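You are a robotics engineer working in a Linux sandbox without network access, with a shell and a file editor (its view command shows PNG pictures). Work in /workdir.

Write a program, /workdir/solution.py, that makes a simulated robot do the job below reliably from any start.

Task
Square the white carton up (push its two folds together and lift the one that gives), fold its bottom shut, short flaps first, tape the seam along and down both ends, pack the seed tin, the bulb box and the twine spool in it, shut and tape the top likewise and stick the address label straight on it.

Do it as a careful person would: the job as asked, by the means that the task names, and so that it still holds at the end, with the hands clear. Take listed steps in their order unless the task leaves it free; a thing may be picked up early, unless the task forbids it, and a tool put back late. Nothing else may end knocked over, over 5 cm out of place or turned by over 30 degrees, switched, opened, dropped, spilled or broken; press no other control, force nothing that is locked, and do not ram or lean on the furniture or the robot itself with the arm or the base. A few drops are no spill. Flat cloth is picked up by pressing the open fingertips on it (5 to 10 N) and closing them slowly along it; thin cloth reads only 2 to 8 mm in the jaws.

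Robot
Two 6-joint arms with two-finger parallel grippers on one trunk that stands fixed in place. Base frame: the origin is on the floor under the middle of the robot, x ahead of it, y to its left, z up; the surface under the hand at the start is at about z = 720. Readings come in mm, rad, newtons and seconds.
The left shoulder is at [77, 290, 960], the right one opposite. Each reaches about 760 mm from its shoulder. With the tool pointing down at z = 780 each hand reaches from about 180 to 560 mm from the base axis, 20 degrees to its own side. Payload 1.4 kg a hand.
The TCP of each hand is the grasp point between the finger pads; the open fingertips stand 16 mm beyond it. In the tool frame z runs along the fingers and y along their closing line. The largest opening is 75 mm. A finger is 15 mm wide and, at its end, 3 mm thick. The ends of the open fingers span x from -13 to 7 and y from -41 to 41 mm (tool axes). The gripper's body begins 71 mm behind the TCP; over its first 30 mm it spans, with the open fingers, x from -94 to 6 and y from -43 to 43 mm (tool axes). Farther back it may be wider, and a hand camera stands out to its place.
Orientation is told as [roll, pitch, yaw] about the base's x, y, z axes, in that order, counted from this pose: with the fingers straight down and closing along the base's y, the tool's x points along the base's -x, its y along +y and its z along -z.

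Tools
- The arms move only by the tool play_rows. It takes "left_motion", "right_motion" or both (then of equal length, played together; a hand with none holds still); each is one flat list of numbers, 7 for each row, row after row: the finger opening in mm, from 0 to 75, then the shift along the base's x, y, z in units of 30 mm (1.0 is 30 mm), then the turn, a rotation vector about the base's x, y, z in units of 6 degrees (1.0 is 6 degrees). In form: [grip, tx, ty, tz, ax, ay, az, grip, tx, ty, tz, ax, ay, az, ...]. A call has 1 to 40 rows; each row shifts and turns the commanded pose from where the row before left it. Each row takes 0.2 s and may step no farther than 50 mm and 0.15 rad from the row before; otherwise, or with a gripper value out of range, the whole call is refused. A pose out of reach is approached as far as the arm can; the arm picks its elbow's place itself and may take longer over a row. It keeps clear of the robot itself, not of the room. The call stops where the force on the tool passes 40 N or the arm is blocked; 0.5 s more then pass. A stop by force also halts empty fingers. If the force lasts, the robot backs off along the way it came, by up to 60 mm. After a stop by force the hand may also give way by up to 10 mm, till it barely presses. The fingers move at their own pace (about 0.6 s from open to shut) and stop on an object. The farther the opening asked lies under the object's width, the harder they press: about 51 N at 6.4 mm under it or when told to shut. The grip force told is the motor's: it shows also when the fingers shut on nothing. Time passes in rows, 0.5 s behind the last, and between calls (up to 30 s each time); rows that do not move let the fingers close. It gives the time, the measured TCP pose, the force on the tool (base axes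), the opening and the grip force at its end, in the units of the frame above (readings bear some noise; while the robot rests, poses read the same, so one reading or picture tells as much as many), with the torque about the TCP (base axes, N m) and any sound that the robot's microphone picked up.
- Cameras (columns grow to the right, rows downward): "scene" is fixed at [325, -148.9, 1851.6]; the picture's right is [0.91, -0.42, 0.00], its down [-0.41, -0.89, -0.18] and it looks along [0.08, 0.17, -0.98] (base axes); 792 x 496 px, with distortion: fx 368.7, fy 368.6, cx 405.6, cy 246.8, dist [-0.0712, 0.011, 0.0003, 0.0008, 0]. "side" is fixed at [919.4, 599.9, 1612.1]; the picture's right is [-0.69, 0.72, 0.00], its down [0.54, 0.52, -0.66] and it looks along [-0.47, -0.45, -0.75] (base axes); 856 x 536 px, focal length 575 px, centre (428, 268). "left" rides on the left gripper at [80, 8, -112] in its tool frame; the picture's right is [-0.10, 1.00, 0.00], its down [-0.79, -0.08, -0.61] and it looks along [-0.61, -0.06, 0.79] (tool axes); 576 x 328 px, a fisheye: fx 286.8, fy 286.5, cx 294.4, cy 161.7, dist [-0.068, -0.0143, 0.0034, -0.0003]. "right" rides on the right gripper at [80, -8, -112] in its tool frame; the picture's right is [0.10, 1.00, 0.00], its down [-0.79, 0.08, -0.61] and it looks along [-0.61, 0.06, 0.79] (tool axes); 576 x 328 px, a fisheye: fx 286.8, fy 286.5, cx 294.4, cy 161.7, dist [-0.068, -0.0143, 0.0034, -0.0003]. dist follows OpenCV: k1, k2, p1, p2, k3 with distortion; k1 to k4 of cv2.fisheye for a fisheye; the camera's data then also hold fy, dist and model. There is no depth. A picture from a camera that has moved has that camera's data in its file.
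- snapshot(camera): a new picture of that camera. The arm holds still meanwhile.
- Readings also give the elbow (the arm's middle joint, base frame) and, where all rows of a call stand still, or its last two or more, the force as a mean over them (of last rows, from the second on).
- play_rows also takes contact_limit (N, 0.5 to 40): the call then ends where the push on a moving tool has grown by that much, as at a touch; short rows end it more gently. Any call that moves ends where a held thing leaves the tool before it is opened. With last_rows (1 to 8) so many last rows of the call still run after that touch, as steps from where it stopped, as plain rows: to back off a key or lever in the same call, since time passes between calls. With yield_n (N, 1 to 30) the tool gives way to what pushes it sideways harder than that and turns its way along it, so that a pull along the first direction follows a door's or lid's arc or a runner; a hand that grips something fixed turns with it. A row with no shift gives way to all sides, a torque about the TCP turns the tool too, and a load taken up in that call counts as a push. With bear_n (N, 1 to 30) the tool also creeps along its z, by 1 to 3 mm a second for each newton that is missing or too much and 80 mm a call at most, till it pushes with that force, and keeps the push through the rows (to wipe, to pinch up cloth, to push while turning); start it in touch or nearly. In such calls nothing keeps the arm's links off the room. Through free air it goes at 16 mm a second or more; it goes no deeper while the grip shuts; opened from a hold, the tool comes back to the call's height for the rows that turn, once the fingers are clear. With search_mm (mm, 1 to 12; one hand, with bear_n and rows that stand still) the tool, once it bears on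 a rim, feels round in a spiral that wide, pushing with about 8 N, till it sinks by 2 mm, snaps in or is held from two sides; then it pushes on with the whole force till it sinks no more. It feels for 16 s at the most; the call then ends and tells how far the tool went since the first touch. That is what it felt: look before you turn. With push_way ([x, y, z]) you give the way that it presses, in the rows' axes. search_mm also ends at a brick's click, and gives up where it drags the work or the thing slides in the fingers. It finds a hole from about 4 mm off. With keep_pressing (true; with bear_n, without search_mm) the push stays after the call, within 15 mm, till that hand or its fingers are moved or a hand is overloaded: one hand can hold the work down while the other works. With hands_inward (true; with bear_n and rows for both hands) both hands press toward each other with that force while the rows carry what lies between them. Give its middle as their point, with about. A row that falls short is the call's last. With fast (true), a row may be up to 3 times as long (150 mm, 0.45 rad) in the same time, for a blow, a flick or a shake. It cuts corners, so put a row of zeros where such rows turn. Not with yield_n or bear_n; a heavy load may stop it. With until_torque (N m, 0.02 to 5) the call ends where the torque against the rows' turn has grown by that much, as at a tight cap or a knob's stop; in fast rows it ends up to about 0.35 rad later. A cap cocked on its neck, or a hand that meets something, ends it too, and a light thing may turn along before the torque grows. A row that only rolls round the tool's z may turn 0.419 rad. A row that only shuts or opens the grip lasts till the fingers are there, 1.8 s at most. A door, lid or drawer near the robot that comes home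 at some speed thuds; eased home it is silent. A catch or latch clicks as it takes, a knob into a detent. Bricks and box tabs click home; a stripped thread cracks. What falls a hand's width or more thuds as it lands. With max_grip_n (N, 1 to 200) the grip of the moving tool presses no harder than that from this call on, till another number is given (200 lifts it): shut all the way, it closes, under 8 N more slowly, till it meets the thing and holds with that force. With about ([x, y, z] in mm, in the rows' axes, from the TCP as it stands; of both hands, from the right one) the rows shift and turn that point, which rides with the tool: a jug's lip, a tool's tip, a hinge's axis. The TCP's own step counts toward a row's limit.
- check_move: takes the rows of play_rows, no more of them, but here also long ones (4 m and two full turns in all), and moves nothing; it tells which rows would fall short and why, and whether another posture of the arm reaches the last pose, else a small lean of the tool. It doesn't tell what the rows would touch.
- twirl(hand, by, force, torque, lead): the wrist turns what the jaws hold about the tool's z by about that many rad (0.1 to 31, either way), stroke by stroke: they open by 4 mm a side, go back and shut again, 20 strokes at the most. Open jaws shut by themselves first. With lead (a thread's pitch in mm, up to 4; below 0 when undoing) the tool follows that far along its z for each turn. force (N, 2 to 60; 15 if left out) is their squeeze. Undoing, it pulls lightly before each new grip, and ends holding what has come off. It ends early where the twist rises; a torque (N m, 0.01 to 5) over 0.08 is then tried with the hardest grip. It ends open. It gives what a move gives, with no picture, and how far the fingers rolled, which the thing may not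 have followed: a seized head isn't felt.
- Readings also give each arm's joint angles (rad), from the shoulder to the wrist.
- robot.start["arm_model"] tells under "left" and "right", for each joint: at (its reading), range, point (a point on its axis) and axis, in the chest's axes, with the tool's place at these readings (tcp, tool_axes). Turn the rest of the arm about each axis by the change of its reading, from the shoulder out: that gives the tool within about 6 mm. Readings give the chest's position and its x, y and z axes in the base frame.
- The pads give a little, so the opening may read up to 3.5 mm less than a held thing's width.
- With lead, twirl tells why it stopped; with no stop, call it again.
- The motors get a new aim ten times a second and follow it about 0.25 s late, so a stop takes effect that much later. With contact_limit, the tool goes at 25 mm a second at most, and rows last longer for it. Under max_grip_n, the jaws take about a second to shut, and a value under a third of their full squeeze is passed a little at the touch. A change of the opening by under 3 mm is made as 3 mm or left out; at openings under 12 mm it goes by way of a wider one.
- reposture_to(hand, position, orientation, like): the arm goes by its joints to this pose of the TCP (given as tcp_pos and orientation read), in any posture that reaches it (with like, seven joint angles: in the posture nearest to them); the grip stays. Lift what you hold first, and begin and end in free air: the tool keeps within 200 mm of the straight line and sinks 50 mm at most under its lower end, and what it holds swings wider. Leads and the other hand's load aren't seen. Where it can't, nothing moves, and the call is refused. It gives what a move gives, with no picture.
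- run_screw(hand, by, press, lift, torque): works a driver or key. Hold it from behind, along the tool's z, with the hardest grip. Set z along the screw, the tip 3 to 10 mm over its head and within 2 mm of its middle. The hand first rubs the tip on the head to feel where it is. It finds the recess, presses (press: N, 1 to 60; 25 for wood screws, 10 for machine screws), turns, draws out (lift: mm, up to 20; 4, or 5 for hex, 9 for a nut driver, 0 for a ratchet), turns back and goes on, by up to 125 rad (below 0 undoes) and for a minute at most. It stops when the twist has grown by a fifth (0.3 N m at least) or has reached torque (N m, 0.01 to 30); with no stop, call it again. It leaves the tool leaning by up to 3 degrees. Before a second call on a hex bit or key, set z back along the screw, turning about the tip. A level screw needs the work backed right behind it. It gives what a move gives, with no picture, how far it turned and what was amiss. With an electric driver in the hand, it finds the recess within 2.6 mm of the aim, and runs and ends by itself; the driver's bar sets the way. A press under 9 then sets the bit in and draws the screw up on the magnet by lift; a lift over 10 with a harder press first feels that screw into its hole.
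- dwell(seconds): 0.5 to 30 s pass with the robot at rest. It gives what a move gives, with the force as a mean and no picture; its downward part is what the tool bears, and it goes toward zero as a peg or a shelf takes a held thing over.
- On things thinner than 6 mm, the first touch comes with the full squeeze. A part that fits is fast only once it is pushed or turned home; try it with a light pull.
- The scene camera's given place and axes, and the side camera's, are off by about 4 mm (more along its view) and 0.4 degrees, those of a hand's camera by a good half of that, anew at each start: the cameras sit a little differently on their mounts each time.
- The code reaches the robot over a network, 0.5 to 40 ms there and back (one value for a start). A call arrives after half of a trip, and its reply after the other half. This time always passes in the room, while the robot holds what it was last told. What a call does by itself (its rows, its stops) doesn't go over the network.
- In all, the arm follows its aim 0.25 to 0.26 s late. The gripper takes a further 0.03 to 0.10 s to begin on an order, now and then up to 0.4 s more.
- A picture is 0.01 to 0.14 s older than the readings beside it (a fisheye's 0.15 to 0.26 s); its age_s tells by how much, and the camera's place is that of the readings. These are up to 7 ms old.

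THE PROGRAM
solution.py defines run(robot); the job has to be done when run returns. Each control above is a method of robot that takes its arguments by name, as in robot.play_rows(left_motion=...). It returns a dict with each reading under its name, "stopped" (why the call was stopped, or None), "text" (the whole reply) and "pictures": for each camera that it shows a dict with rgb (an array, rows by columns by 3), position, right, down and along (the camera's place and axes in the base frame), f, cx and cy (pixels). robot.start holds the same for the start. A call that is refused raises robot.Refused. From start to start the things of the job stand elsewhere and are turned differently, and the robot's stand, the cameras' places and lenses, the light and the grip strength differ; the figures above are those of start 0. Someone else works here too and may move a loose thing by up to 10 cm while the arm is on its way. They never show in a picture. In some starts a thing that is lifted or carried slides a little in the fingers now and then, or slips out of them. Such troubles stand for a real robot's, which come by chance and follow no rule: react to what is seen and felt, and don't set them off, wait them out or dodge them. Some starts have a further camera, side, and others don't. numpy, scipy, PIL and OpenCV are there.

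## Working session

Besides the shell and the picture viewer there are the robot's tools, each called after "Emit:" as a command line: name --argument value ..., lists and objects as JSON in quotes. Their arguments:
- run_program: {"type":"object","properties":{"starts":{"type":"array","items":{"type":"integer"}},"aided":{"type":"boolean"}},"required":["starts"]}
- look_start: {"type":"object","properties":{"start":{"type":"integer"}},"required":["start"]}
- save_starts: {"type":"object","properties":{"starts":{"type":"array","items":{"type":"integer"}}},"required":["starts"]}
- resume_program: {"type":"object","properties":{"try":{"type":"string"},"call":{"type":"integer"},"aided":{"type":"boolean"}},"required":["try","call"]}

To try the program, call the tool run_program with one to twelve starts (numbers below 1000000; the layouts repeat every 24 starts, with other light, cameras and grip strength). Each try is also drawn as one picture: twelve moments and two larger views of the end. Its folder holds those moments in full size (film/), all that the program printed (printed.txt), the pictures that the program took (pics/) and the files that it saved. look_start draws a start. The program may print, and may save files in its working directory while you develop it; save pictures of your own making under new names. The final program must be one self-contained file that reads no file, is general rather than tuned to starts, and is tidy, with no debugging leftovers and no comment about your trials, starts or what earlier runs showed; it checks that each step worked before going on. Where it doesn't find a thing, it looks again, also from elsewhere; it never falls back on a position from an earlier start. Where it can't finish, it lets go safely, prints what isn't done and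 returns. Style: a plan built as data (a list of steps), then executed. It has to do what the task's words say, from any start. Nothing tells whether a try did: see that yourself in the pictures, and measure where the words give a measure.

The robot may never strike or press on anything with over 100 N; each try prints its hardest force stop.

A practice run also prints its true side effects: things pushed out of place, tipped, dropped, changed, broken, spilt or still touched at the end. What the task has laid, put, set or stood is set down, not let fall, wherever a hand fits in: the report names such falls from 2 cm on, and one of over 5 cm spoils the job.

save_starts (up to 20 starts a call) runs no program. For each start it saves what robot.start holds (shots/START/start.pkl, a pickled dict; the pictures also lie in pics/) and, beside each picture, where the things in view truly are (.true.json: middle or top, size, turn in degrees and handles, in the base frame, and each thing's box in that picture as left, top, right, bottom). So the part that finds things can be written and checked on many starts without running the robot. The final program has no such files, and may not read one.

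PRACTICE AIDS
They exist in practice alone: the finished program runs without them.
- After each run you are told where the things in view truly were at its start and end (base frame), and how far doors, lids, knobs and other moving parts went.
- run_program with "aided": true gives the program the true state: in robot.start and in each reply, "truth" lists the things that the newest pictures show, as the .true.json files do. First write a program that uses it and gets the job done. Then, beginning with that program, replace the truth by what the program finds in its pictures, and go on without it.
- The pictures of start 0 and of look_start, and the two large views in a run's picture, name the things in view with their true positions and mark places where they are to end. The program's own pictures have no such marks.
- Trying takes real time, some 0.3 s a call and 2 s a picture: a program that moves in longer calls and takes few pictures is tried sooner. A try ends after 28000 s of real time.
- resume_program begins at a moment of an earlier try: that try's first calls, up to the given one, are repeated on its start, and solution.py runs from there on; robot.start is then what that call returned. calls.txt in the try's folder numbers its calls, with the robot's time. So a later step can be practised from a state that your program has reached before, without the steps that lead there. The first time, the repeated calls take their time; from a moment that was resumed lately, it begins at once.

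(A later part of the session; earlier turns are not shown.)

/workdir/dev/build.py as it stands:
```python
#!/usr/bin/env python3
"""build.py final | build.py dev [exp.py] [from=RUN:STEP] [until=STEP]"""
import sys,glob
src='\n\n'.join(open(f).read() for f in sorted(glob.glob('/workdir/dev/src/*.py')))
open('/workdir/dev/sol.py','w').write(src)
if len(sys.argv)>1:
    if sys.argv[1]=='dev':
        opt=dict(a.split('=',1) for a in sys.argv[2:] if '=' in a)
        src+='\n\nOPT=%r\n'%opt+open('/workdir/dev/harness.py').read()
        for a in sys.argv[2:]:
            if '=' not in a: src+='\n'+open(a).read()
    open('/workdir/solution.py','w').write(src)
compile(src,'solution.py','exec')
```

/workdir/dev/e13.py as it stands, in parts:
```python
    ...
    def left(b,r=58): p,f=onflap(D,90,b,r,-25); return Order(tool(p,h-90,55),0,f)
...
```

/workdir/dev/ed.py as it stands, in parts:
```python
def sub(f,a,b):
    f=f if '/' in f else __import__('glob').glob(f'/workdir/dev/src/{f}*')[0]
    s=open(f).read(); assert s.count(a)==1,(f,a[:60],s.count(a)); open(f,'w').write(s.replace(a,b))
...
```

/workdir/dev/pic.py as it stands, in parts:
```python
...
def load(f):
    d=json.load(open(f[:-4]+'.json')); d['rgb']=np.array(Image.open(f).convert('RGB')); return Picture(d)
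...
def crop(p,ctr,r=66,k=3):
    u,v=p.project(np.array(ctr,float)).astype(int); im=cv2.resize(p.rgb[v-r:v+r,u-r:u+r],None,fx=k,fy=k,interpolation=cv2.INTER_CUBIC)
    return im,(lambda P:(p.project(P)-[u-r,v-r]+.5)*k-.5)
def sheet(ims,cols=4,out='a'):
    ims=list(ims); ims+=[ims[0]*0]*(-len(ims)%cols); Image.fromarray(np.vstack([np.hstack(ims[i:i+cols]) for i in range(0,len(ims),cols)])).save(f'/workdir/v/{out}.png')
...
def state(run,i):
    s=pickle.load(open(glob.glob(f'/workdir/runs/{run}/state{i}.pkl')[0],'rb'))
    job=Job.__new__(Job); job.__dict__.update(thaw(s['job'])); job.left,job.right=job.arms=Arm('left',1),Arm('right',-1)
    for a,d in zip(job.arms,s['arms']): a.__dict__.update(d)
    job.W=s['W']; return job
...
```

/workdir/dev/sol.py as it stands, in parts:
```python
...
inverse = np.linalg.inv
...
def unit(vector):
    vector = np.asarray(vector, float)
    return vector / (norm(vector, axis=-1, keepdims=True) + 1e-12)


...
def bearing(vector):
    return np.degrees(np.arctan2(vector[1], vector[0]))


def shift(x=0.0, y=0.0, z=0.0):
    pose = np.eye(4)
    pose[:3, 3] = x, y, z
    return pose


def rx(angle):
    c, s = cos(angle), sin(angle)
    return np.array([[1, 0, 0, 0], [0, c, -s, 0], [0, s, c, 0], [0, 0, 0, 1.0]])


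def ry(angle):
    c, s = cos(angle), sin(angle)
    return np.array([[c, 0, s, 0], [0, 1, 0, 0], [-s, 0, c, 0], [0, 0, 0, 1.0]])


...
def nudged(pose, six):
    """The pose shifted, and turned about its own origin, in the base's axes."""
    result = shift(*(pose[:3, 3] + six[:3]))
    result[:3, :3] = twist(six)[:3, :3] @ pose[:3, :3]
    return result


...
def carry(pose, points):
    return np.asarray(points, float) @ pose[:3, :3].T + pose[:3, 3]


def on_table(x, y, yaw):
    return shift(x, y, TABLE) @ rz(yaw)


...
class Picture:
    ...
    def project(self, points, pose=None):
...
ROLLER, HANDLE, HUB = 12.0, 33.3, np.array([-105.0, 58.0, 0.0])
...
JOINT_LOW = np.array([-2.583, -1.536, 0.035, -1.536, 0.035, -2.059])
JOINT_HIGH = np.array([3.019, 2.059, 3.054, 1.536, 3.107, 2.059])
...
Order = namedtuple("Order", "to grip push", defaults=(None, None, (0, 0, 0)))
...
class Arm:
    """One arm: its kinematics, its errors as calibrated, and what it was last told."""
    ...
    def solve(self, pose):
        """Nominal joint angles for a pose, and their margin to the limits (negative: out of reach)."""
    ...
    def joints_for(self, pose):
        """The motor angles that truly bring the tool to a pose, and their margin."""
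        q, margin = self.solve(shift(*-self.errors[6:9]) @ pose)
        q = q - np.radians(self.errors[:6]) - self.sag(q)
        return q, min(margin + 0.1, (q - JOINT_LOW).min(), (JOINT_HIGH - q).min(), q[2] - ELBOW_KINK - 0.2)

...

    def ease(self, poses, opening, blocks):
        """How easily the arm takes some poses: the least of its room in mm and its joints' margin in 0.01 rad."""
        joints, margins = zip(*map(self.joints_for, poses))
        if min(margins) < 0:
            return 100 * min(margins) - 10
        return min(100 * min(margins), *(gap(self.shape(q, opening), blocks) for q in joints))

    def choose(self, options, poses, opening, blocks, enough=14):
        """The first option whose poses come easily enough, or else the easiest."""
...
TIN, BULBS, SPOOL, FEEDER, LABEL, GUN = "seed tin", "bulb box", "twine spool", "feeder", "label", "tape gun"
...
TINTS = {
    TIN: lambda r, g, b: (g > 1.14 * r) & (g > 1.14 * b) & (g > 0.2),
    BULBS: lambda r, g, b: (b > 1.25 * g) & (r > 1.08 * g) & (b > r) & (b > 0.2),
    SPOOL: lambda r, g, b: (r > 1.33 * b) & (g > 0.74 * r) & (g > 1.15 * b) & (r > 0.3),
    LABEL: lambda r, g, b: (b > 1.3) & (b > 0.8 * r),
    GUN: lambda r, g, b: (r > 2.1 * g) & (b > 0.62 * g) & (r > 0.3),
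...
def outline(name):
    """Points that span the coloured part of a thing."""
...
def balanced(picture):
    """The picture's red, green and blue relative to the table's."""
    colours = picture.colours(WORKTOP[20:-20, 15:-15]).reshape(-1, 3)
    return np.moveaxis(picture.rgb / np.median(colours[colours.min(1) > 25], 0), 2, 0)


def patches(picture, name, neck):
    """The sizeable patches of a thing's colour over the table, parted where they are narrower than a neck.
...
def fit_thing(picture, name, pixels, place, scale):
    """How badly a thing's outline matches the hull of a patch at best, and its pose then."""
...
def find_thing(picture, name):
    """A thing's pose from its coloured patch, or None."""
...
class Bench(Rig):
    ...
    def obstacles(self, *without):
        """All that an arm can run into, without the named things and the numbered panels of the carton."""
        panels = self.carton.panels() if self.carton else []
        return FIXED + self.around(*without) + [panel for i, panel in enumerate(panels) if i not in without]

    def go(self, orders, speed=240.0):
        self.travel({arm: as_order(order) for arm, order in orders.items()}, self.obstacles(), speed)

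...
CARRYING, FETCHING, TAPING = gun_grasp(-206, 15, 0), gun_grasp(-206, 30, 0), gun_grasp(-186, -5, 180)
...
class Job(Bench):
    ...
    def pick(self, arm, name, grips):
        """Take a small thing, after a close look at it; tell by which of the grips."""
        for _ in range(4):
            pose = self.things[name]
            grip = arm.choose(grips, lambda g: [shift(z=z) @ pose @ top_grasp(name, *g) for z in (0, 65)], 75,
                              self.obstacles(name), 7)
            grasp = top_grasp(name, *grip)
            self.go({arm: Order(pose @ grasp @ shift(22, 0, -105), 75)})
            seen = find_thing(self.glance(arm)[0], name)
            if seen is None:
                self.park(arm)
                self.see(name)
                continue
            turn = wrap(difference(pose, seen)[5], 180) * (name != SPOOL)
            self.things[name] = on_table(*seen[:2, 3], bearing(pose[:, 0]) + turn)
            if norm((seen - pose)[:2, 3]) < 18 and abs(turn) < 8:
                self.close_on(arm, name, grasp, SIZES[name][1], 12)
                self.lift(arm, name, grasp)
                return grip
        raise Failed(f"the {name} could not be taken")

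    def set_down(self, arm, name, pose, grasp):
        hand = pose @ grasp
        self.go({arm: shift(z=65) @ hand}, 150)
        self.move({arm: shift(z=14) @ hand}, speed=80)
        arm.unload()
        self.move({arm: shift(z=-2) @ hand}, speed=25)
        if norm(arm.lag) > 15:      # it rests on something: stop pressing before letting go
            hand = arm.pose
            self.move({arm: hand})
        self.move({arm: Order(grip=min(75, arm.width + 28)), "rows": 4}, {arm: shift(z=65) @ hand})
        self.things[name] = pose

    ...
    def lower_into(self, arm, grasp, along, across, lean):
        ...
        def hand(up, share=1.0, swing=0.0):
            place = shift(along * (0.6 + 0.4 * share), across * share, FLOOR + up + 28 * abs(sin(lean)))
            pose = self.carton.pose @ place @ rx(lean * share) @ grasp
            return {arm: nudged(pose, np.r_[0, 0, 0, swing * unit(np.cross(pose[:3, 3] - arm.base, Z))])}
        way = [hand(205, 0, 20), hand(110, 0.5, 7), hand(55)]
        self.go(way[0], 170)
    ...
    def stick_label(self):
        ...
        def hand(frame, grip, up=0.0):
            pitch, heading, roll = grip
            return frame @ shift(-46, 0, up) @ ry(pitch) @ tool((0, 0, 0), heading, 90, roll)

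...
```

```bash
cd /workdir/dev && cat > d45.py <<'E'
from pic import *
R='/workdir/runs/108_start144/pics/'
ims=[]
for n in (439,459,479,499,521,544):
    p=load(R+f'{n}_scene.png'); im,_=crop(p,(500,470,740),55,3); cv2.putText(im,str(n),(2,12),0,.42,(255,255,0)); ims.append(cv2.resize(im,(360,328)))
    t=find_thing(p,SPOOL); print(n,None if t is None else t[:2,3])
for n in (442,445,448,451,462,468,482,502,524,547):
    p=load(R+f'{n}_left.png'); im=p.rgb[::-1,::-1][:,108:468].copy(); cv2.putText(im,str(n),(2,12),0,.42,(255,255,0)); ims.append(im)
sheet(ims,4)
E
python3 d45.py
```

```text
439 [457.6 502.4]
459 [456.  499.9]
479 [456.  499.9]
499 [456.1 500. ]
521 [456.1 500. ]
544 [456.2 500. ]
```

View /workdir/v/a.png

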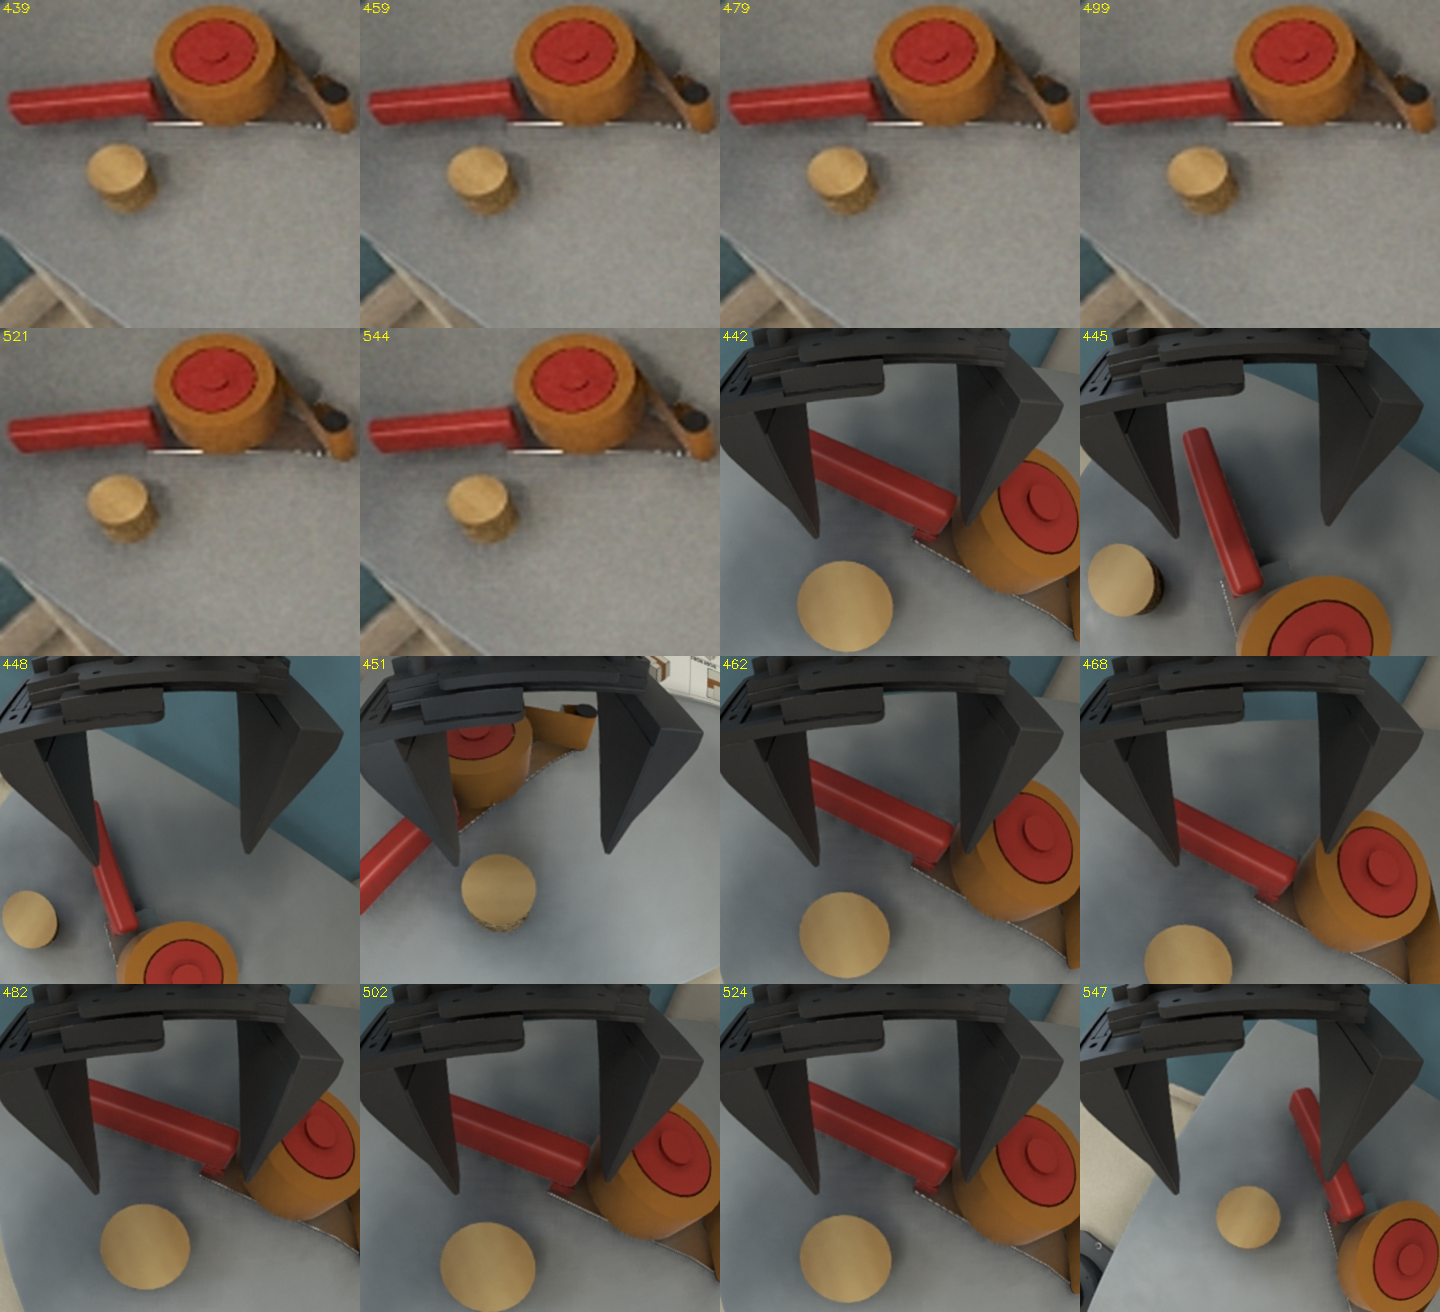

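```bash
cd /workdir/dev && cat src/10_camera.py | sed -n 1,64p; cat > d46.py <<'E'
from pic import *
R='/workdir/runs/108_start144/pics/'
ims=[]
for n in (442,445,448,451,462,468,482,502,524,547):
    p=load(R+f'{n}_left.png'); im=p.rgb.copy(); m=TINTS[SPOOL](*balanced(p)); im[m]=im[m]*.5+[0,110,0]
    out=[]
    for neck in (0,14,28):
        for patch in patches(p,SPOOL,neck):
            e,pose=fit_thing(p,SPOOL,*patch); out.append((neck,len(patch[0]),round(e,1),pose[:2,3].round().tolist()))
    print(n,out)
    im=im[::-1,::-1][:,108:468].copy(); cv2.putText(im,str(n),(2,12),0,.42,(255,255,0)); ims.append(im)
sheet(ims,4)
E
python3 d46.py
```

```text
# ---------------------------------------------------------------- pictures

class Picture:
    """An image together with its camera's lens and pose."""

    def __init__(self, data, pose=None):
        self.rgb = np.asarray(data["rgb"], np.uint8)
        self.grey = cv2.GaussianBlur(self.rgb.astype(np.float32).mean(2), (0, 0), 0.7)
        self.focal = np.array([data["f"], data.get("fy", data["f"])])
        self.centre = np.array([data["cx"], data["cy"]])
        self.fisheye = data.get("model") == "fisheye"
        self.dist = np.r_[data.get("dist", []), np.zeros(5)]
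        self.usable = np.ones(self.grey.shape, np.uint8)
        if pose is None:
            pose = np.eye(4)
            pose[:3] = np.stack([data[key] for key in ("right", "down", "along", "position")], 1)
        self.pose = pose

    def project(self, points, pose=None):
        x, y, z = np.moveaxis(carry(inverse(self.pose if pose is None else pose), points), -1, 0)
        k = self.dist
        if self.fisheye:
            radius = np.maximum(np.hypot(x, y), 1e-9)
            angle = np.minimum(np.arctan2(radius, z), 1.6)
            gain = angle * np.polyval([k[3], k[2], k[1], k[0], 1], angle ** 2) / radius
            u, v = x * gain, y * gain
        else:
            x, y = x / np.maximum(z, 1), y / np.maximum(z, 1)
            r2 = x * x + y * y
            gain = np.polyval([k[4], k[1], k[0], 1], r2)
            u = x * gain + 2 * k[2] * x * y + k[3] * (r2 + 2 * x * x)
            v = y * gain + 2 * k[3] * x * y + k[2] * (r2 + 2 * y * y)
        return np.stack([u, v], -1) * self.focal + self.centre

    def shows(self, points):
        pixels = self.project(points)
        return min(pixels.min(), (self.grey.shape[::-1] - pixels).min()) > 6

    def colours(self, points):
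        """The colours seen at a grid of points; black where the picture has none."""
        pixels = self.project(points).astype(np.float32)
        seen = cv2.remap(self.usable, pixels, None, cv2.INTER_NEAREST)
        return cv2.remap(self.rgb, pixels, None, cv2.INTER_LINEAR) * seen[..., None]

    def profiles(self, points, along, outward, reach, pose=None, image=None):
        """Brightness across edges, in quarter-pixel steps, with its pixels and normals."""
        middle = self.project(points, pose)
        tangent = unit(self.project(points + along, pose) - middle)
        normal = tangent[:, ::-1] * [1, -1]
        normal *= np.sign(((self.project(points + outward, pose) - middle) * normal).sum(1))[:, None]
        pixels = middle[:, None] + normal[:, None] * np.arange(-reach, reach + 0.01, 0.25)[:, None]
        image = self.grey if image is None else image
        values = np.mean([read_at(image, pixels + step * tangent[:, None]) for step in (-2.4, -0.8, 0.8, 2.4)], 0)
        return values, pixels, normal, read_at(self.usable, pixels, 0).min(1) > 0


def read_at(image, pixels, order=1):
    return ndimage.map_coordinates(image, [pixels[..., 1], pixels[..., 0]], order=order)


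def grid(pose, xs, ys):
    """Points in the pose's xy plane, as rows along x."""
    x, y = np.meshgrid(xs, ys)
    return carry(pose, np.stack([x, y, np.zeros_like(x)], -1))
442 [(0, 6835, np.float64(2.1), [538.0, 561.0]), (0, 1415, np.float64(22.8), [713.0, 550.0]), (14, 6835, np.float64(2.1), [538.0, 561.0]), (14, 646, np.float64(3.8), [761.0, 504.0]), (28, 6835, np.float64(2.1), [538.0, 561.0])]
445 [(0, 3795, np.float64(0.9), [480.0, 520.0]), (14, 3779, np.float64(1.1), [479.0, 519.0]), (28, 3795, np.float64(0.9), [480.0, 520.0])]
448 [(0, 3086, np.float64(8.0), [545.0, 495.0]), (14, 1551, np.float64(5.8), [513.0, 491.0])]
451 [(0, 4486, np.float64(0.5), [472.0, 507.0]), (14, 4486, np.float64(0.5), [472.0, 507.0]), (28, 4486, np.float64(0.5), [472.0, 507.0])]
462 [(0, 6121, np.float64(1.9), [532.0, 555.0]), (0, 1316, np.float64(24.1), [699.0, 542.0]), (14, 6121, np.float64(1.9), [532.0, 555.0]), (28, 6121, np.float64(1.9), [532.0, 555.0])]
468 [(0, 5078, np.float64(18.4), [660.0, 522.0])]
482 [(0, 6060, np.float64(1.8), [525.0, 547.0]), (0, 963, np.float64(30.8), [706.0, 518.0]), (14, 6060, np.float64(1.8), [525.0, 547.0]), (28, 6060, np.float64(1.8), [525.0, 547.0])]
502 [(0, 6747, np.float64(2.1), [540.0, 559.0]), (0, 650, np.float64(18.2), [725.0, 526.0]), (14, 6747, np.float64(2.1), [540.0, 559.0]), (28, 6747, np.float64(2.1), [540.0, 559.0])]
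524 [(0, 6321, np.float64(2.0), [534.0, 557.0]), (0, 1157, np.float64(23.9), [708.0, 547.0]), (14, 6321, np.float64(2.0), [534.0, 557.0]), (28, 6321, np.float64(2.0), [534.0, 557.0])]
547 [(0, 1646, np.float64(5.1), [625.0, 542.0]), (0, 3014, np.float64(0.6), [469.0, 511.0]), (14, 3014, np.float64(0.6), [469.0, 511.0]), (28, 3014, np.float64(0.6), [469.0, 511.0])]
```

View /workdir/v/a.png

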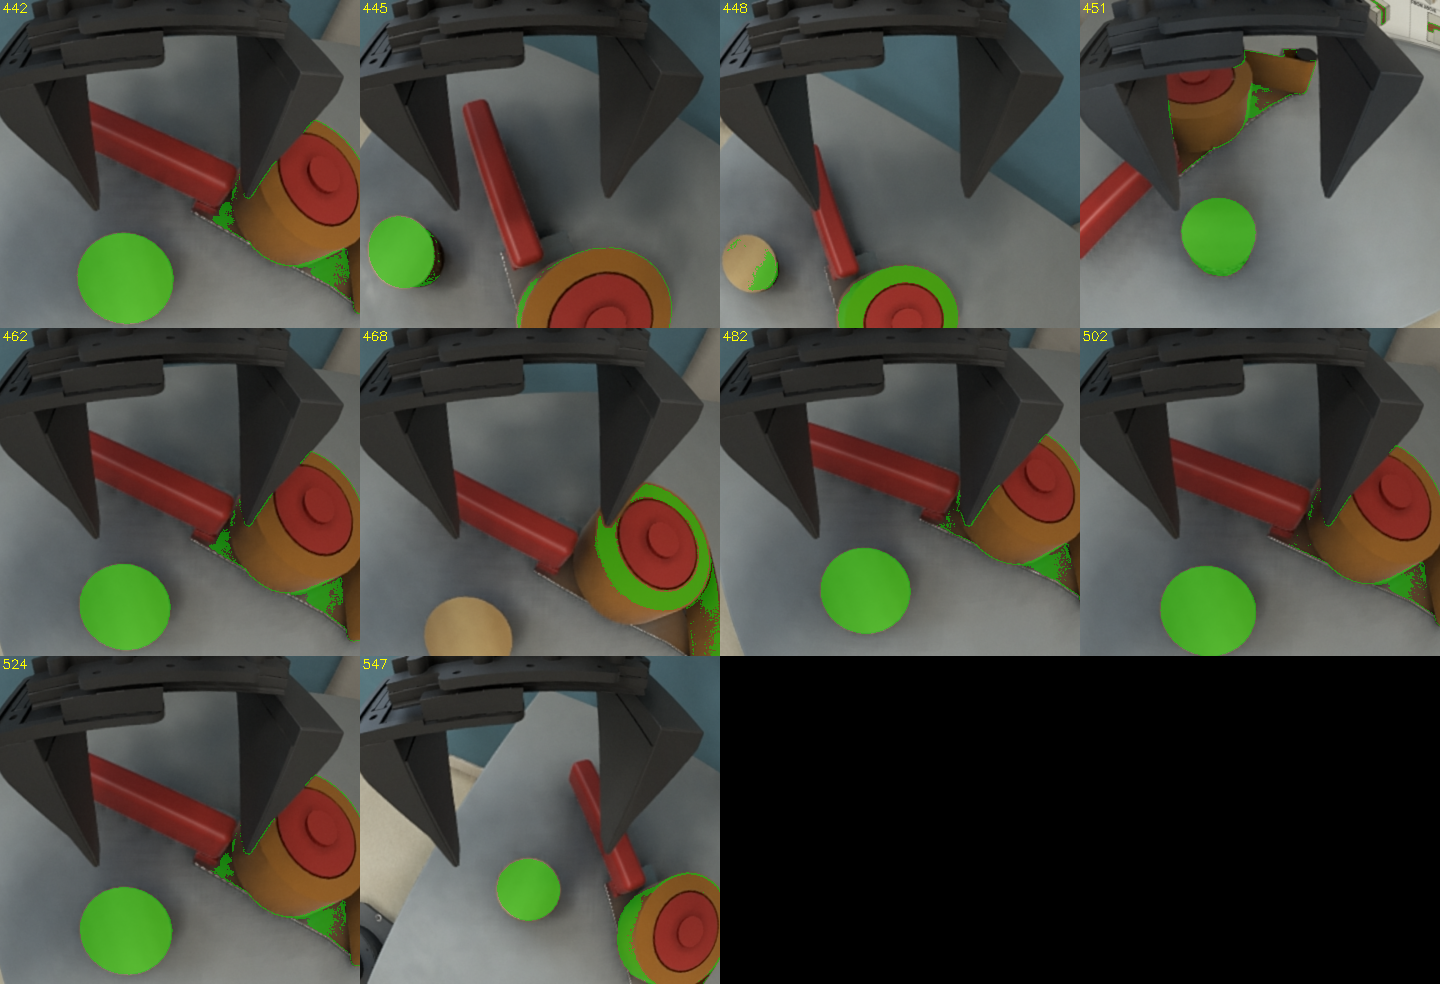

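```bash
cd /workdir/dev && cat > d47.py <<'E'
from pic import *
R='/workdir/runs/108_start144/pics/'
g=find_thing(load(R+'439_scene.png'),GUN); print('gun',g[:2,3],bearing(g[:,0]))
ims=[]
for n in (442,445,451,547):
    p=load(R+f'{n}_left.png'); d=json.load(open(R+f'{n}_left.json')); print(n,p.pose[:3,3],np.round(100*p.pose[:3,2]),{k:v for k,v in d.items() if k in('age_s',)})
    im=p.rgb.copy()
    for u in p.project(carry(on_table(468,500),outline(SPOOL))): cv2.circle(im,tuple(np.int32(u)),1,(0,255,0),-1)
    for u in p.project(carry(g,outline(GUN))): cv2.circle(im,tuple(np.int32(u)),2,(255,255,0),-1)
    ims.append(im[::-1,::-1])
sheet(ims,2)
E
python3 d47.py; awk '$1>=370 && $1<=400' ../runs/108_start144/calls.txt | tr '\n' ';'
```

```text
gun [636.6 401.1] -43.88764972709238
442 [483.  493.7 953.3] [ 45.  58. -67.] {'age_s': 0.239}
370 885.3 s play_rows;371 889.8 s play_rows;372 894.3 s play_rows;373 895.6 s play_rows;374 897.3 s play_rows;375 901.1 s play_rows;376 905.0 s play_rows;377 905.8 s reposture_to;378 905.8 s snapshot;379 910.2 s snapshot;380 914.3 s snapshot;381 918.5 s snapshot;382 923.7 s play_rows;383 924.7 s dwell;384 924.7 s snapshot;385 926.7 s play_rows;386 927.7 s dwell;387 928.6 s play_rows;388 929.6 s dwell;389 931.4 s play_rows;390 934.7 s play_rows;391 936.4 s play_rows;392 940.4 s play_rows;393 944.9 s play_rows;394 946.2 s play_rows;395 947.9 s play_rows;396 951.7 s play_rows;397 955.6 s play_rows;398 956.4 s reposture_to;399 956.4 s snapshot;400 960.6 s snapshot;Traceback (most recent call last):
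  File "/workdir/dev/d47.py", line 8, in <module>
    for u in p.project(carry(on_table(468,500),outline(SPOOL))): cv2.circle(im,tuple(np.int32(u)),1,(0,255,0),-1)
                             ~~~~~~~~^^^^^^^^^
TypeError: on_table() missing 1 required positional argument: 'yaw'
```

View /workdir/v/a.png

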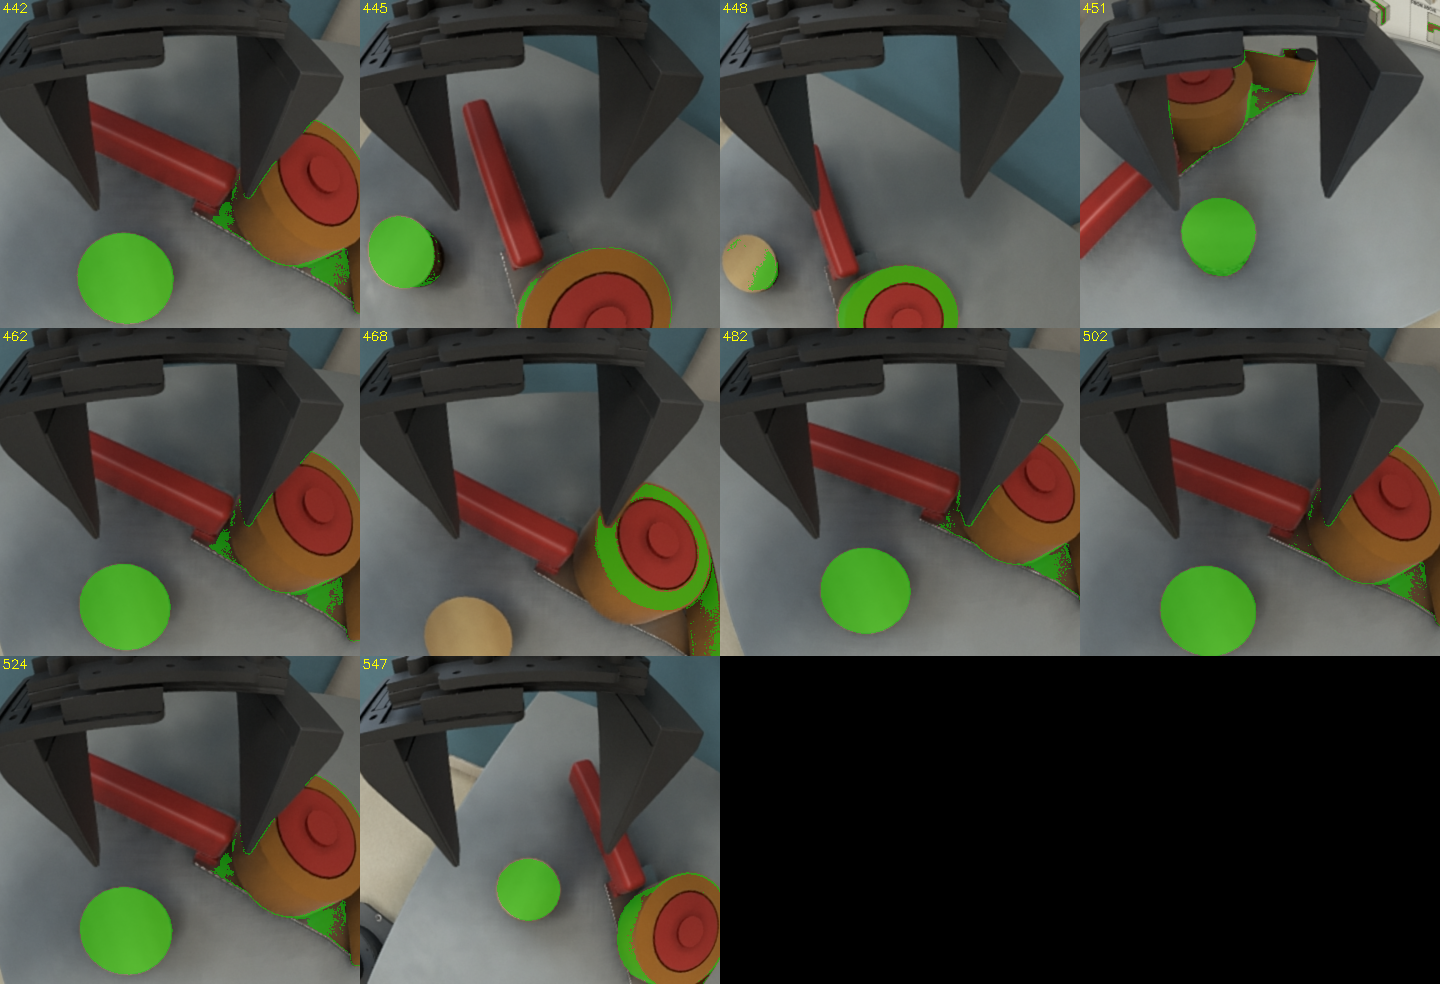

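```bash
cd /workdir/dev && sed -i 's/on_table(468,500)/on_table(468,500,0)/' d47.py && python3 d47.py
```

```text
gun [636.6 401.1] -43.88764972709238
442 [483.  493.7 953.3] [ 45.  58. -67.] {'age_s': 0.239}
445 [536.7 530.6 966.8] [ -3.  45. -89.] {'age_s': 0.242}
451 [397.4 496.4 949.9] [ 56.  -8. -83.] {'age_s': 0.255}
547 [470.7 468.1 996.8] [-11.  38. -92.] {'age_s': 0.247}
```

View /workdir/v/a.png

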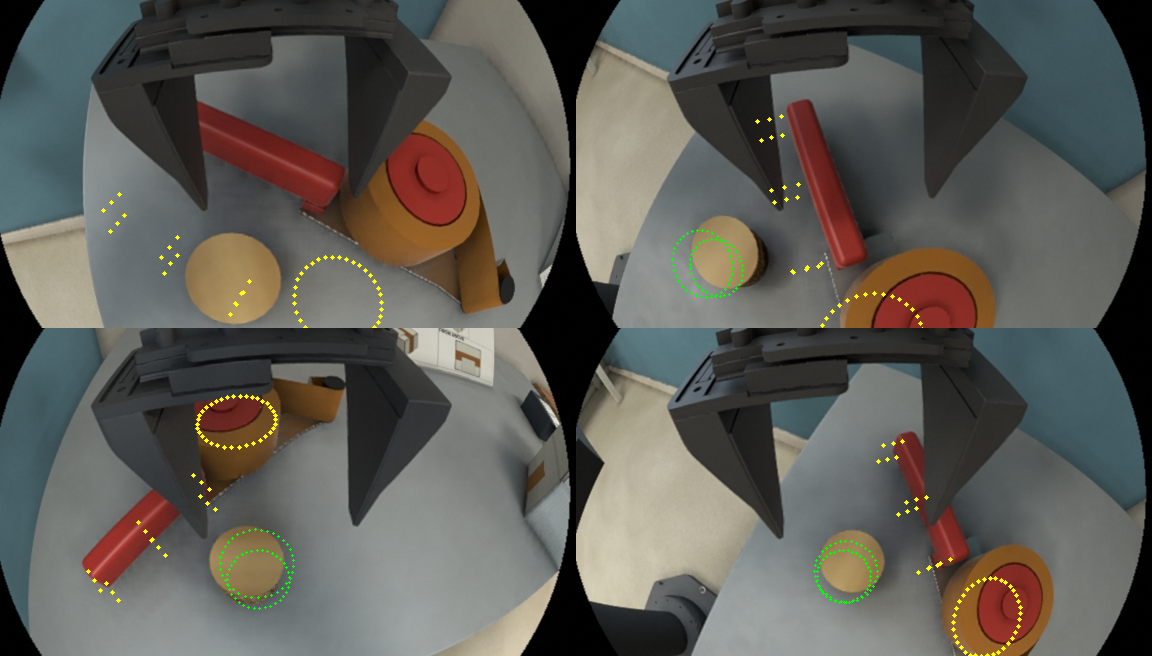

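```bash
cd /workdir/dev && cat > d48.py <<'E'
from pic import *
np.set_printoptions(precision=2)
R='/workdir/runs/108_start144/pics/'
a=Arm('left',1)
print(JOINT_LOW,JOINT_HIGH)
for n in (442,445,448,451,462,465,468,482,485,488,502,505,508,524,527,530,533,536,547):
    p=load(R+f'{n}_left.png'); T=p.pose@inverse(a.mount); q,m=a.solve(T); print(n,T[:3,3].round(),T[:3,2],q,round(m,2))
E
python3 d48.py; awk '$1>=400 && $1<=450' ../runs/108_start144/calls.txt | tr '\n' ';' | sed 's/play_rows/P/g;s/ s / /g'
```

```text
[-2.58 -1.54  0.04 -1.54  0.04 -2.06] [3.02 2.06 3.05 1.54 3.11 2.06]
442 [545. 570. 857.] [ 0.33  0.01 -0.95] [-0.62  1.26  0.36  1.24  1.39  0.74] -0.03
445 [536. 588. 842.] [ 0.28 -0.12 -0.95] [-0.7   1.25  0.48  1.26  1.29  1.45] 0.02
448 [487. 548. 848.] [ 0.3  -0.11 -0.95] [-0.71  0.83  1.26  0.89  1.29  1.42] 0.64
451 [469. 486. 833.] [-0.07 -0.04 -1.  ] [-0.39  1.11  0.73  1.38  1.56 -0.37] 0.15
462 [540. 566. 862.] [ 0.31 -0.01 -0.95] [-0.62  1.24  0.38  1.27  1.38  0.75] -0.02
465 [520. 574. 885.] [ 0.26 -0.14 -0.96] [-0.7   1.13  0.54  1.36  1.29  1.47] 0.05
468 [518. 557. 826.] [ 0.21 -0.07 -0.98] [-0.62  1.28  0.43  1.3   1.39  0.75] -0.0
482 [523. 551. 851.] [ 0.23 -0.04 -0.97] [-0.6   1.21  0.47  1.29  1.41  0.67] 0.01
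485 [502. 557. 874.] [ 0.25 -0.15 -0.96] [-0.7   0.91  1.02  1.12  1.29  1.64] 0.42
488 [530. 560. 854.] [ 0.27 -0.01 -0.96] [-0.61  1.22  0.43  1.27  1.41  0.67] -0.0
502 [546. 567. 859.] [ 0.32  0.02 -0.95] [-0.6   1.26  0.34  1.25  1.4   0.68] -0.03
505 [519. 569. 883.] [ 0.27 -0.14 -0.95] [-0.7   1.    0.81  1.21  1.29  1.65] 0.28
508 [525. 560. 837.] [ 0.24 -0.03 -0.97] [-0.61  1.24  0.47  1.25  1.41  0.68] 0.01
524 [540. 564. 862.] [ 0.31 -0.   -0.95] [-0.61  1.22  0.42  1.25  1.39  0.76] -0.01
527 [518. 571. 877.] [ 0.24 -0.16 -0.96] [-0.7   1.15  0.55  1.37  1.29  1.47] 0.05
530 [525. 563. 827.] [ 0.25 -0.05 -0.97] [-0.63  1.27  0.46  1.25  1.38  0.74] 0.01
400 960.6 snapshot;401 964.8 snapshot;402 969.0 snapshot;403 972.5 P;404 973.5 dwell;405 973.5 snapshot;406 976.1 P;407 977.1 dwell;408 977.1 snapshot;409 978.9 P;410 979.9 dwell;411 979.9 snapshot;412 984.3 P;413 985.3 dwell;414 985.3 snapshot;415 986.7 P;416 987.6 reposture_to;417 990.8 P;418 991.5 reposture_to;419 991.5 snapshot;420 995.8 snapshot;421 1000.2 snapshot;422 1000.3 snapshot;423 1003.7 P;424 1004.7 dwell;425 1004.7 snapshot;426 1007.1 P;427 1008.1 dwell;428 1008.1 snapshot;429 1010.9 P;430 1011.9 dwell;431 1012.0 snapshot;432 1015.6 P;433 1016.3 reposture_to;434 1017.0 reposture_to;435 1018.4 P;436 1020.3 P;437 1021.4 P;438 1022.2 reposture_to;439 1022.2 snapshot;440 1026.2 snapshot;441 1030.2 snapshot;442 1030.4 snapshot;443 1033.2 P;444 1034.2 dwell;445 1034.2 snapshot;446 1037.1 P;447 1038.1 dwell;448 1038.1 snapshot;449 1040.9 P;450 1041.9 dwell;Traceback (most recent call last):
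  File "/workdir/dev/d48.py", line 7, in <module>
    p=load(R+f'{n}_left.png'); T=p.pose@inverse(a.mount); q,m=a.solve(T); print(n,T[:3,3].round(),T[:3,2],q,round(m,2))
  File "/workdir/dev/pic.py", line 5, in load
    d=json.load(open(f[:-4]+'.json')); d['rgb']=np.array(Image.open(f).convert('RGB')); return Picture(d)
                ~~~~^^^^^^^^^^^^^^^^
FileNotFoundError: [Errno 2] No such file or directory: '/workdir/runs/108_start144/pics/533_left.json'
```

```bash
cd /workdir/dev && cat ed.py | head -20; python3 - <<'E'
from ed import *
sub('20','''    def ease(self, poses, opening, blocks):''','''    def swung(self, pose, angle):
        """The pose with the fingers swung outward, away from the shoulder, which takes less reach."""
        return nudged(pose, np.r_[0, 0, 0, angle * unit(np.cross(pose[:3, 3] - self.base, Z))])

    def ease(self, poses, opening, blocks):''')
sub('55','''            pose = self.carton.pose @ place @ rx(lean * share) @ grasp
            return {arm: nudged(pose, np.r_[0, 0, 0, swing * unit(np.cross(pose[:3, 3] - arm.base, Z))])}
''','''            return {arm: arm.swung(self.carton.pose @ place @ rx(lean * share) @ grasp, swing)}
''')
sub('55','''            self.go({arm: Order(pose @ grasp @ shift(22, 0, -105), 75)})
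''','''            views = [arm.swung(pose @ grasp, angle) @ shift(22, 0, -105) for angle in range(0, 33, 8)]
            self.go({arm: Order(arm.choose(views, lambda view: [view], 75, self.obstacles(), 10), 75)})
''')
sub('55','''                              self.obstacles(name), 7)''','''                              self.obstacles(name), 12 if name == SPOOL else 7)''')
E
python3 build.py; cat > d49.py <<'E'
from pic import *
a=Arm('left',1)
for run,i in (('107_start136',6),('105_start139',6),('106_start140',6),('099_start110',6),('099_start114',6),('099_start119',6)):
    try: j=state(run,i)
    except Exception as e: print(run,e); continue
    P=j.gun_park; print(run,carry(P,HUB)[:2],round(bearing(P[:,0])),[[round(j.left.joints_for(j.left.swung(shift(z=z)@P@TAPING,s))[1],2) for z in (0,65,110,150,190)] for s in (0,10)])
E
python3 d49.py | sed 's/np.float64//g'; time python3 dry.py > ../v/dry.txt; grep -o "[0-9]*\.[a-z_]*:[0-9]* [lr]:m[0-9] -0\.[0-9]*" ../v/dry.txt | awk '{k=$1" "$2; n[k]++; if($3<m[k]) m[k]=$3} END{for(k in n) print k,n[k],m[k]}' | sort -n; grep -c FAILED ../v/dry.txt
```

```text
def sub(f,a,b):
    f=f if '/' in f else __import__('glob').glob(f'/workdir/dev/src/{f}*')[0]
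    s=open(f).read(); assert s.count(a)==1,(f,a[:60],s.count(a)); open(f,'w').write(s.replace(a,b))
def between(f,a,b,new):
    f=f if '/' in f else __import__('glob').glob(f'/workdir/dev/src/{f}*')[0]
    s=open(f).read(); assert s.count(a)==1,(f,a[:60],s.count(a)); i=s.index(a); k=s.index(b,i+1) if b else len(s); open(f,'w').write(s[:i]+new+s[k:])
107_start136 list index out of range
105_start139 [470.3 456.4] -30 [[(0.14), (0.14), (0.14), (0.14), (0.14)], [(0.15), (0.15), (0.15), (0.15), (0.15)]]
106_start140 [601.1 473.8] -45 [[(0.23), (0.23), (0.23), (0.17), (-0.06)], [(0.24), (0.24), (0.24), (0.24), (0.24)]]
099_start110 [490.3 496.4] -30 [[(0.11), (0.11), (0.11), (0.11), (0.11)], [(0.12), (0.12), (0.12), (0.12), (0.12)]]
099_start114 [601.1 473.8] -45 [[(0.19), (0.19), (0.19), (0.1), (-0.12)], [(0.19), (0.19), (0.19), (0.19), (0.19)]]
099_start119 [621.1 453.8] -45 [[(0.2), (0.2), (0.2), (0.17), (-0.11)], [(0.2), (0.2), (0.2), (0.2), (0.2)]]
6.slide:1553 r:m7 2 -0.11
6.slide:1554 r:m7 1 -0.11
6.slide:1556 r:m7 1 -0.11
14.slide:1557 r:m7 1 -0.02
0
real	3m12.565s
user	6m18.813s
sys	0m0.135s
```

```bash
cd /workdir/dev && grep -n "swung" src/*.py | cut -c1-140; grep "slide:155[0-9] r:m7" ../v/dry.txt | cut -c1-400
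```

```text
src/20_arm.py:151:    def swung(self, pose, angle):
src/20_arm.py:152:        """The pose with the fingers swung outward, away from the shoulder, which takes less reach."""
src/55_steps.py:136:            views = [arm.swung(pose @ grasp, angle) @ shift(22, 0, -105) for angle in range(0, 33, 8)]
src/55_steps.py:250:        """The place, swung round the robot until the carton and the right hand have room beside the feeder."""
src/55_steps.py:757:            return {arm: arm.swung(self.carton.pose @ place @ rx(lean * share) @ grasp, swing)}
start 10 1000s cpu 17s goal y [110, 125, 125, 2] | 6.slide:0 gap 21; 6.slide:1553 r:m7 -0.11; 6.slide:1554 r:m7 -0.11; 6.slide:1556 r:m7 -0.11; 6.slide:4 gap 26; 6.slide:5 gap 55; 14.slide:1557 r:m7 -0.02; 15.turn_over:1980 r:feeder -3; 25.stick_label:2052 r:label 4; 25.stick_label:2053 r:label -2;
start 21 966s cpu 16s goal y [90, 25, 112, -25] | 3.shifted:0 seed tin [400.0, -320.0]; 6.slide:1553 r:m7 -0.03; 6.slide:2 gap 35; 6.slide:3 gap 50; 25.stick_label:2052 r:label 4; 25.stick_label:2053 r:label -2; 25.stick_label:2063 apart 5; 25.stick_label:2064 apart 8;
```

```bash
cd /workdir/dev && python3 - <<'E'
from ed import *
sub('55','''        hand = pose @ grasp
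        self.go({arm: shift(z=65) @ hand}, 150)
''','''        """Bring a thing level over its place, lower it there and let go."""
        hand = pose @ grasp
        higher = np.clip((arm.goal - hand)[2, 3] - 65, 0, 85)
        self.go({arm: arm.swung(shift(z=65 + higher) @ hand, higher / 8)}, 150)
''')
E
python3 build.py; cat > d50.py <<'E'
from pic import *
R='/workdir/runs/108_start144/pics/'
ims=[]
for n in (763,764,774,779,781,793,807,808):
    p=load(R+f'{n}_scene.png'); im,_=crop(p,(520,-150,780),90,2); cv2.putText(im,str(n),(2,12),0,.42,(255,255,0)); ims.append(im)
sheet(ims,4)
E
python3 d50.py; tail -62 ../runs/108_start144/calls.txt | tr '\n' ';' | sed 's/play_rows/P/g;s/ s / /g'
```

```text
710 1609.3 P;711 1610.3 dwell;712 1611.2 P;713 1612.2 dwell;714 1613.1 P;715 1614.8 P;716 1617.2 P;717 1619.7 P;718 1623.3 P;719 1624.8 P;720 1626.3 P;721 1628.8 P;722 1632.2 P;723 1633.0 reposture_to;724 1633.0 snapshot;725 1633.0 snapshot;726 1634.3 snapshot;727 1634.5 snapshot;728 1638.4 P;729 1639.5 P;730 1640.5 dwell;731 1641.4 P;732 1642.4 dwell;733 1644.5 P;734 1647.2 P;735 1650.9 P;736 1654.1 P;737 1654.1 snapshot;738 1655.5 P;739 1657.5 P;740 1661.3 P;741 1662.0 reposture_to;742 1662.0 snapshot;743 1663.3 snapshot;744 1663.5 snapshot;745 1667.4 P;746 1668.5 P;747 1669.5 dwell;748 1670.4 P;749 1671.4 dwell;750 1672.3 P;751 1673.3 dwell;752 1675.3 P;753 1678.2 P;754 1681.9 P;755 1685.1 P;756 1685.1 snapshot;757 1686.9 P;758 1689.6 P;759 1695.4 P;760 1697.5 P;761 1700.4 P;762 1704.0 P;763 1705.1 P;764 1708.7 P;765 1709.4 reposture_to;766 1712.1 P;767 1713.6 P;768 1718.0 P;769 1718.7 reposture_to;770 1718.7 snapshot;771 1718.8 snapshot;
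```

View /workdir/v/a.png

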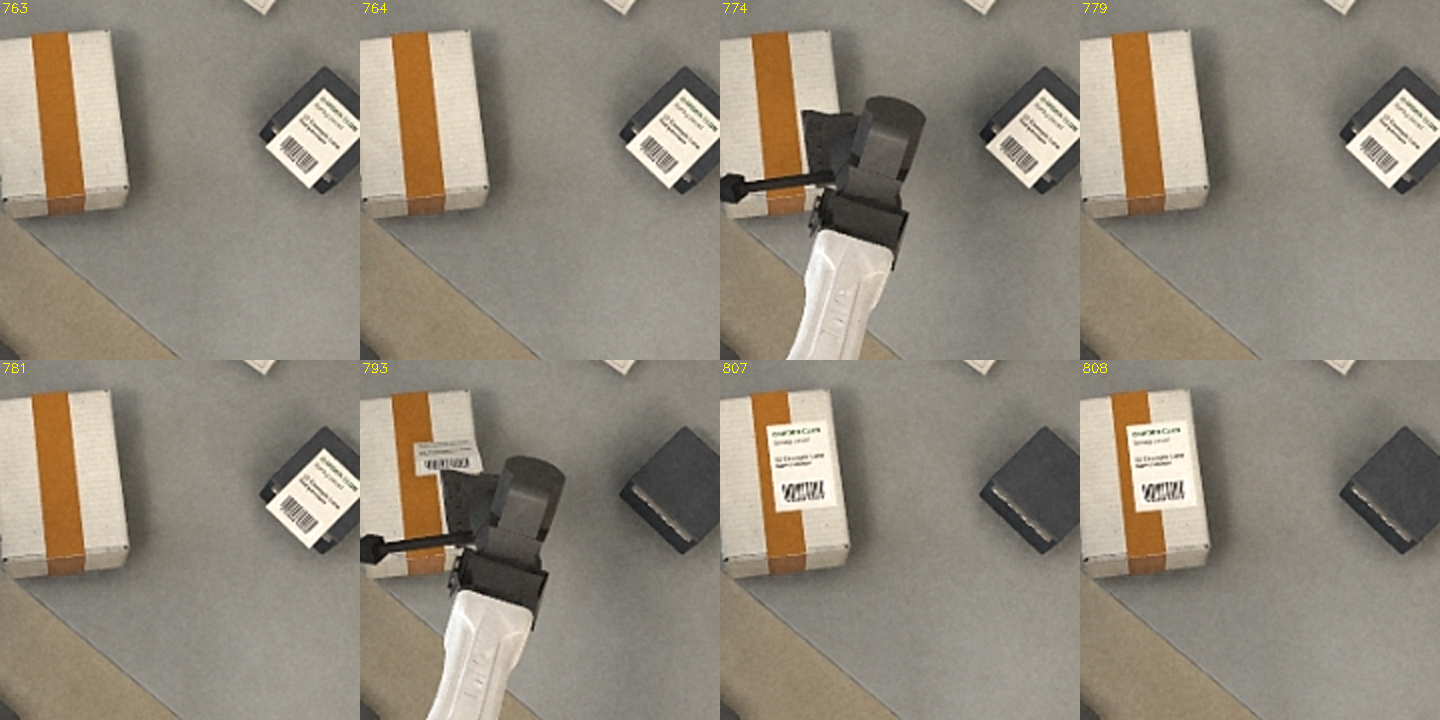

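```bash
cd /workdir/dev && python3 - <<'E'
from ed import *
sub('55','''            return frame @ shift(-46, 0, up) @ ry(pitch)''','''            return frame @ shift(3 * min(self.failures, 2) - 46, 0, up) @ ry(pitch)''')
E
python3 build.py dev retry=6 film=set_down watch=red_tape_gun && awk 'length>120' sol.py | wc -l
```

```text
0
```

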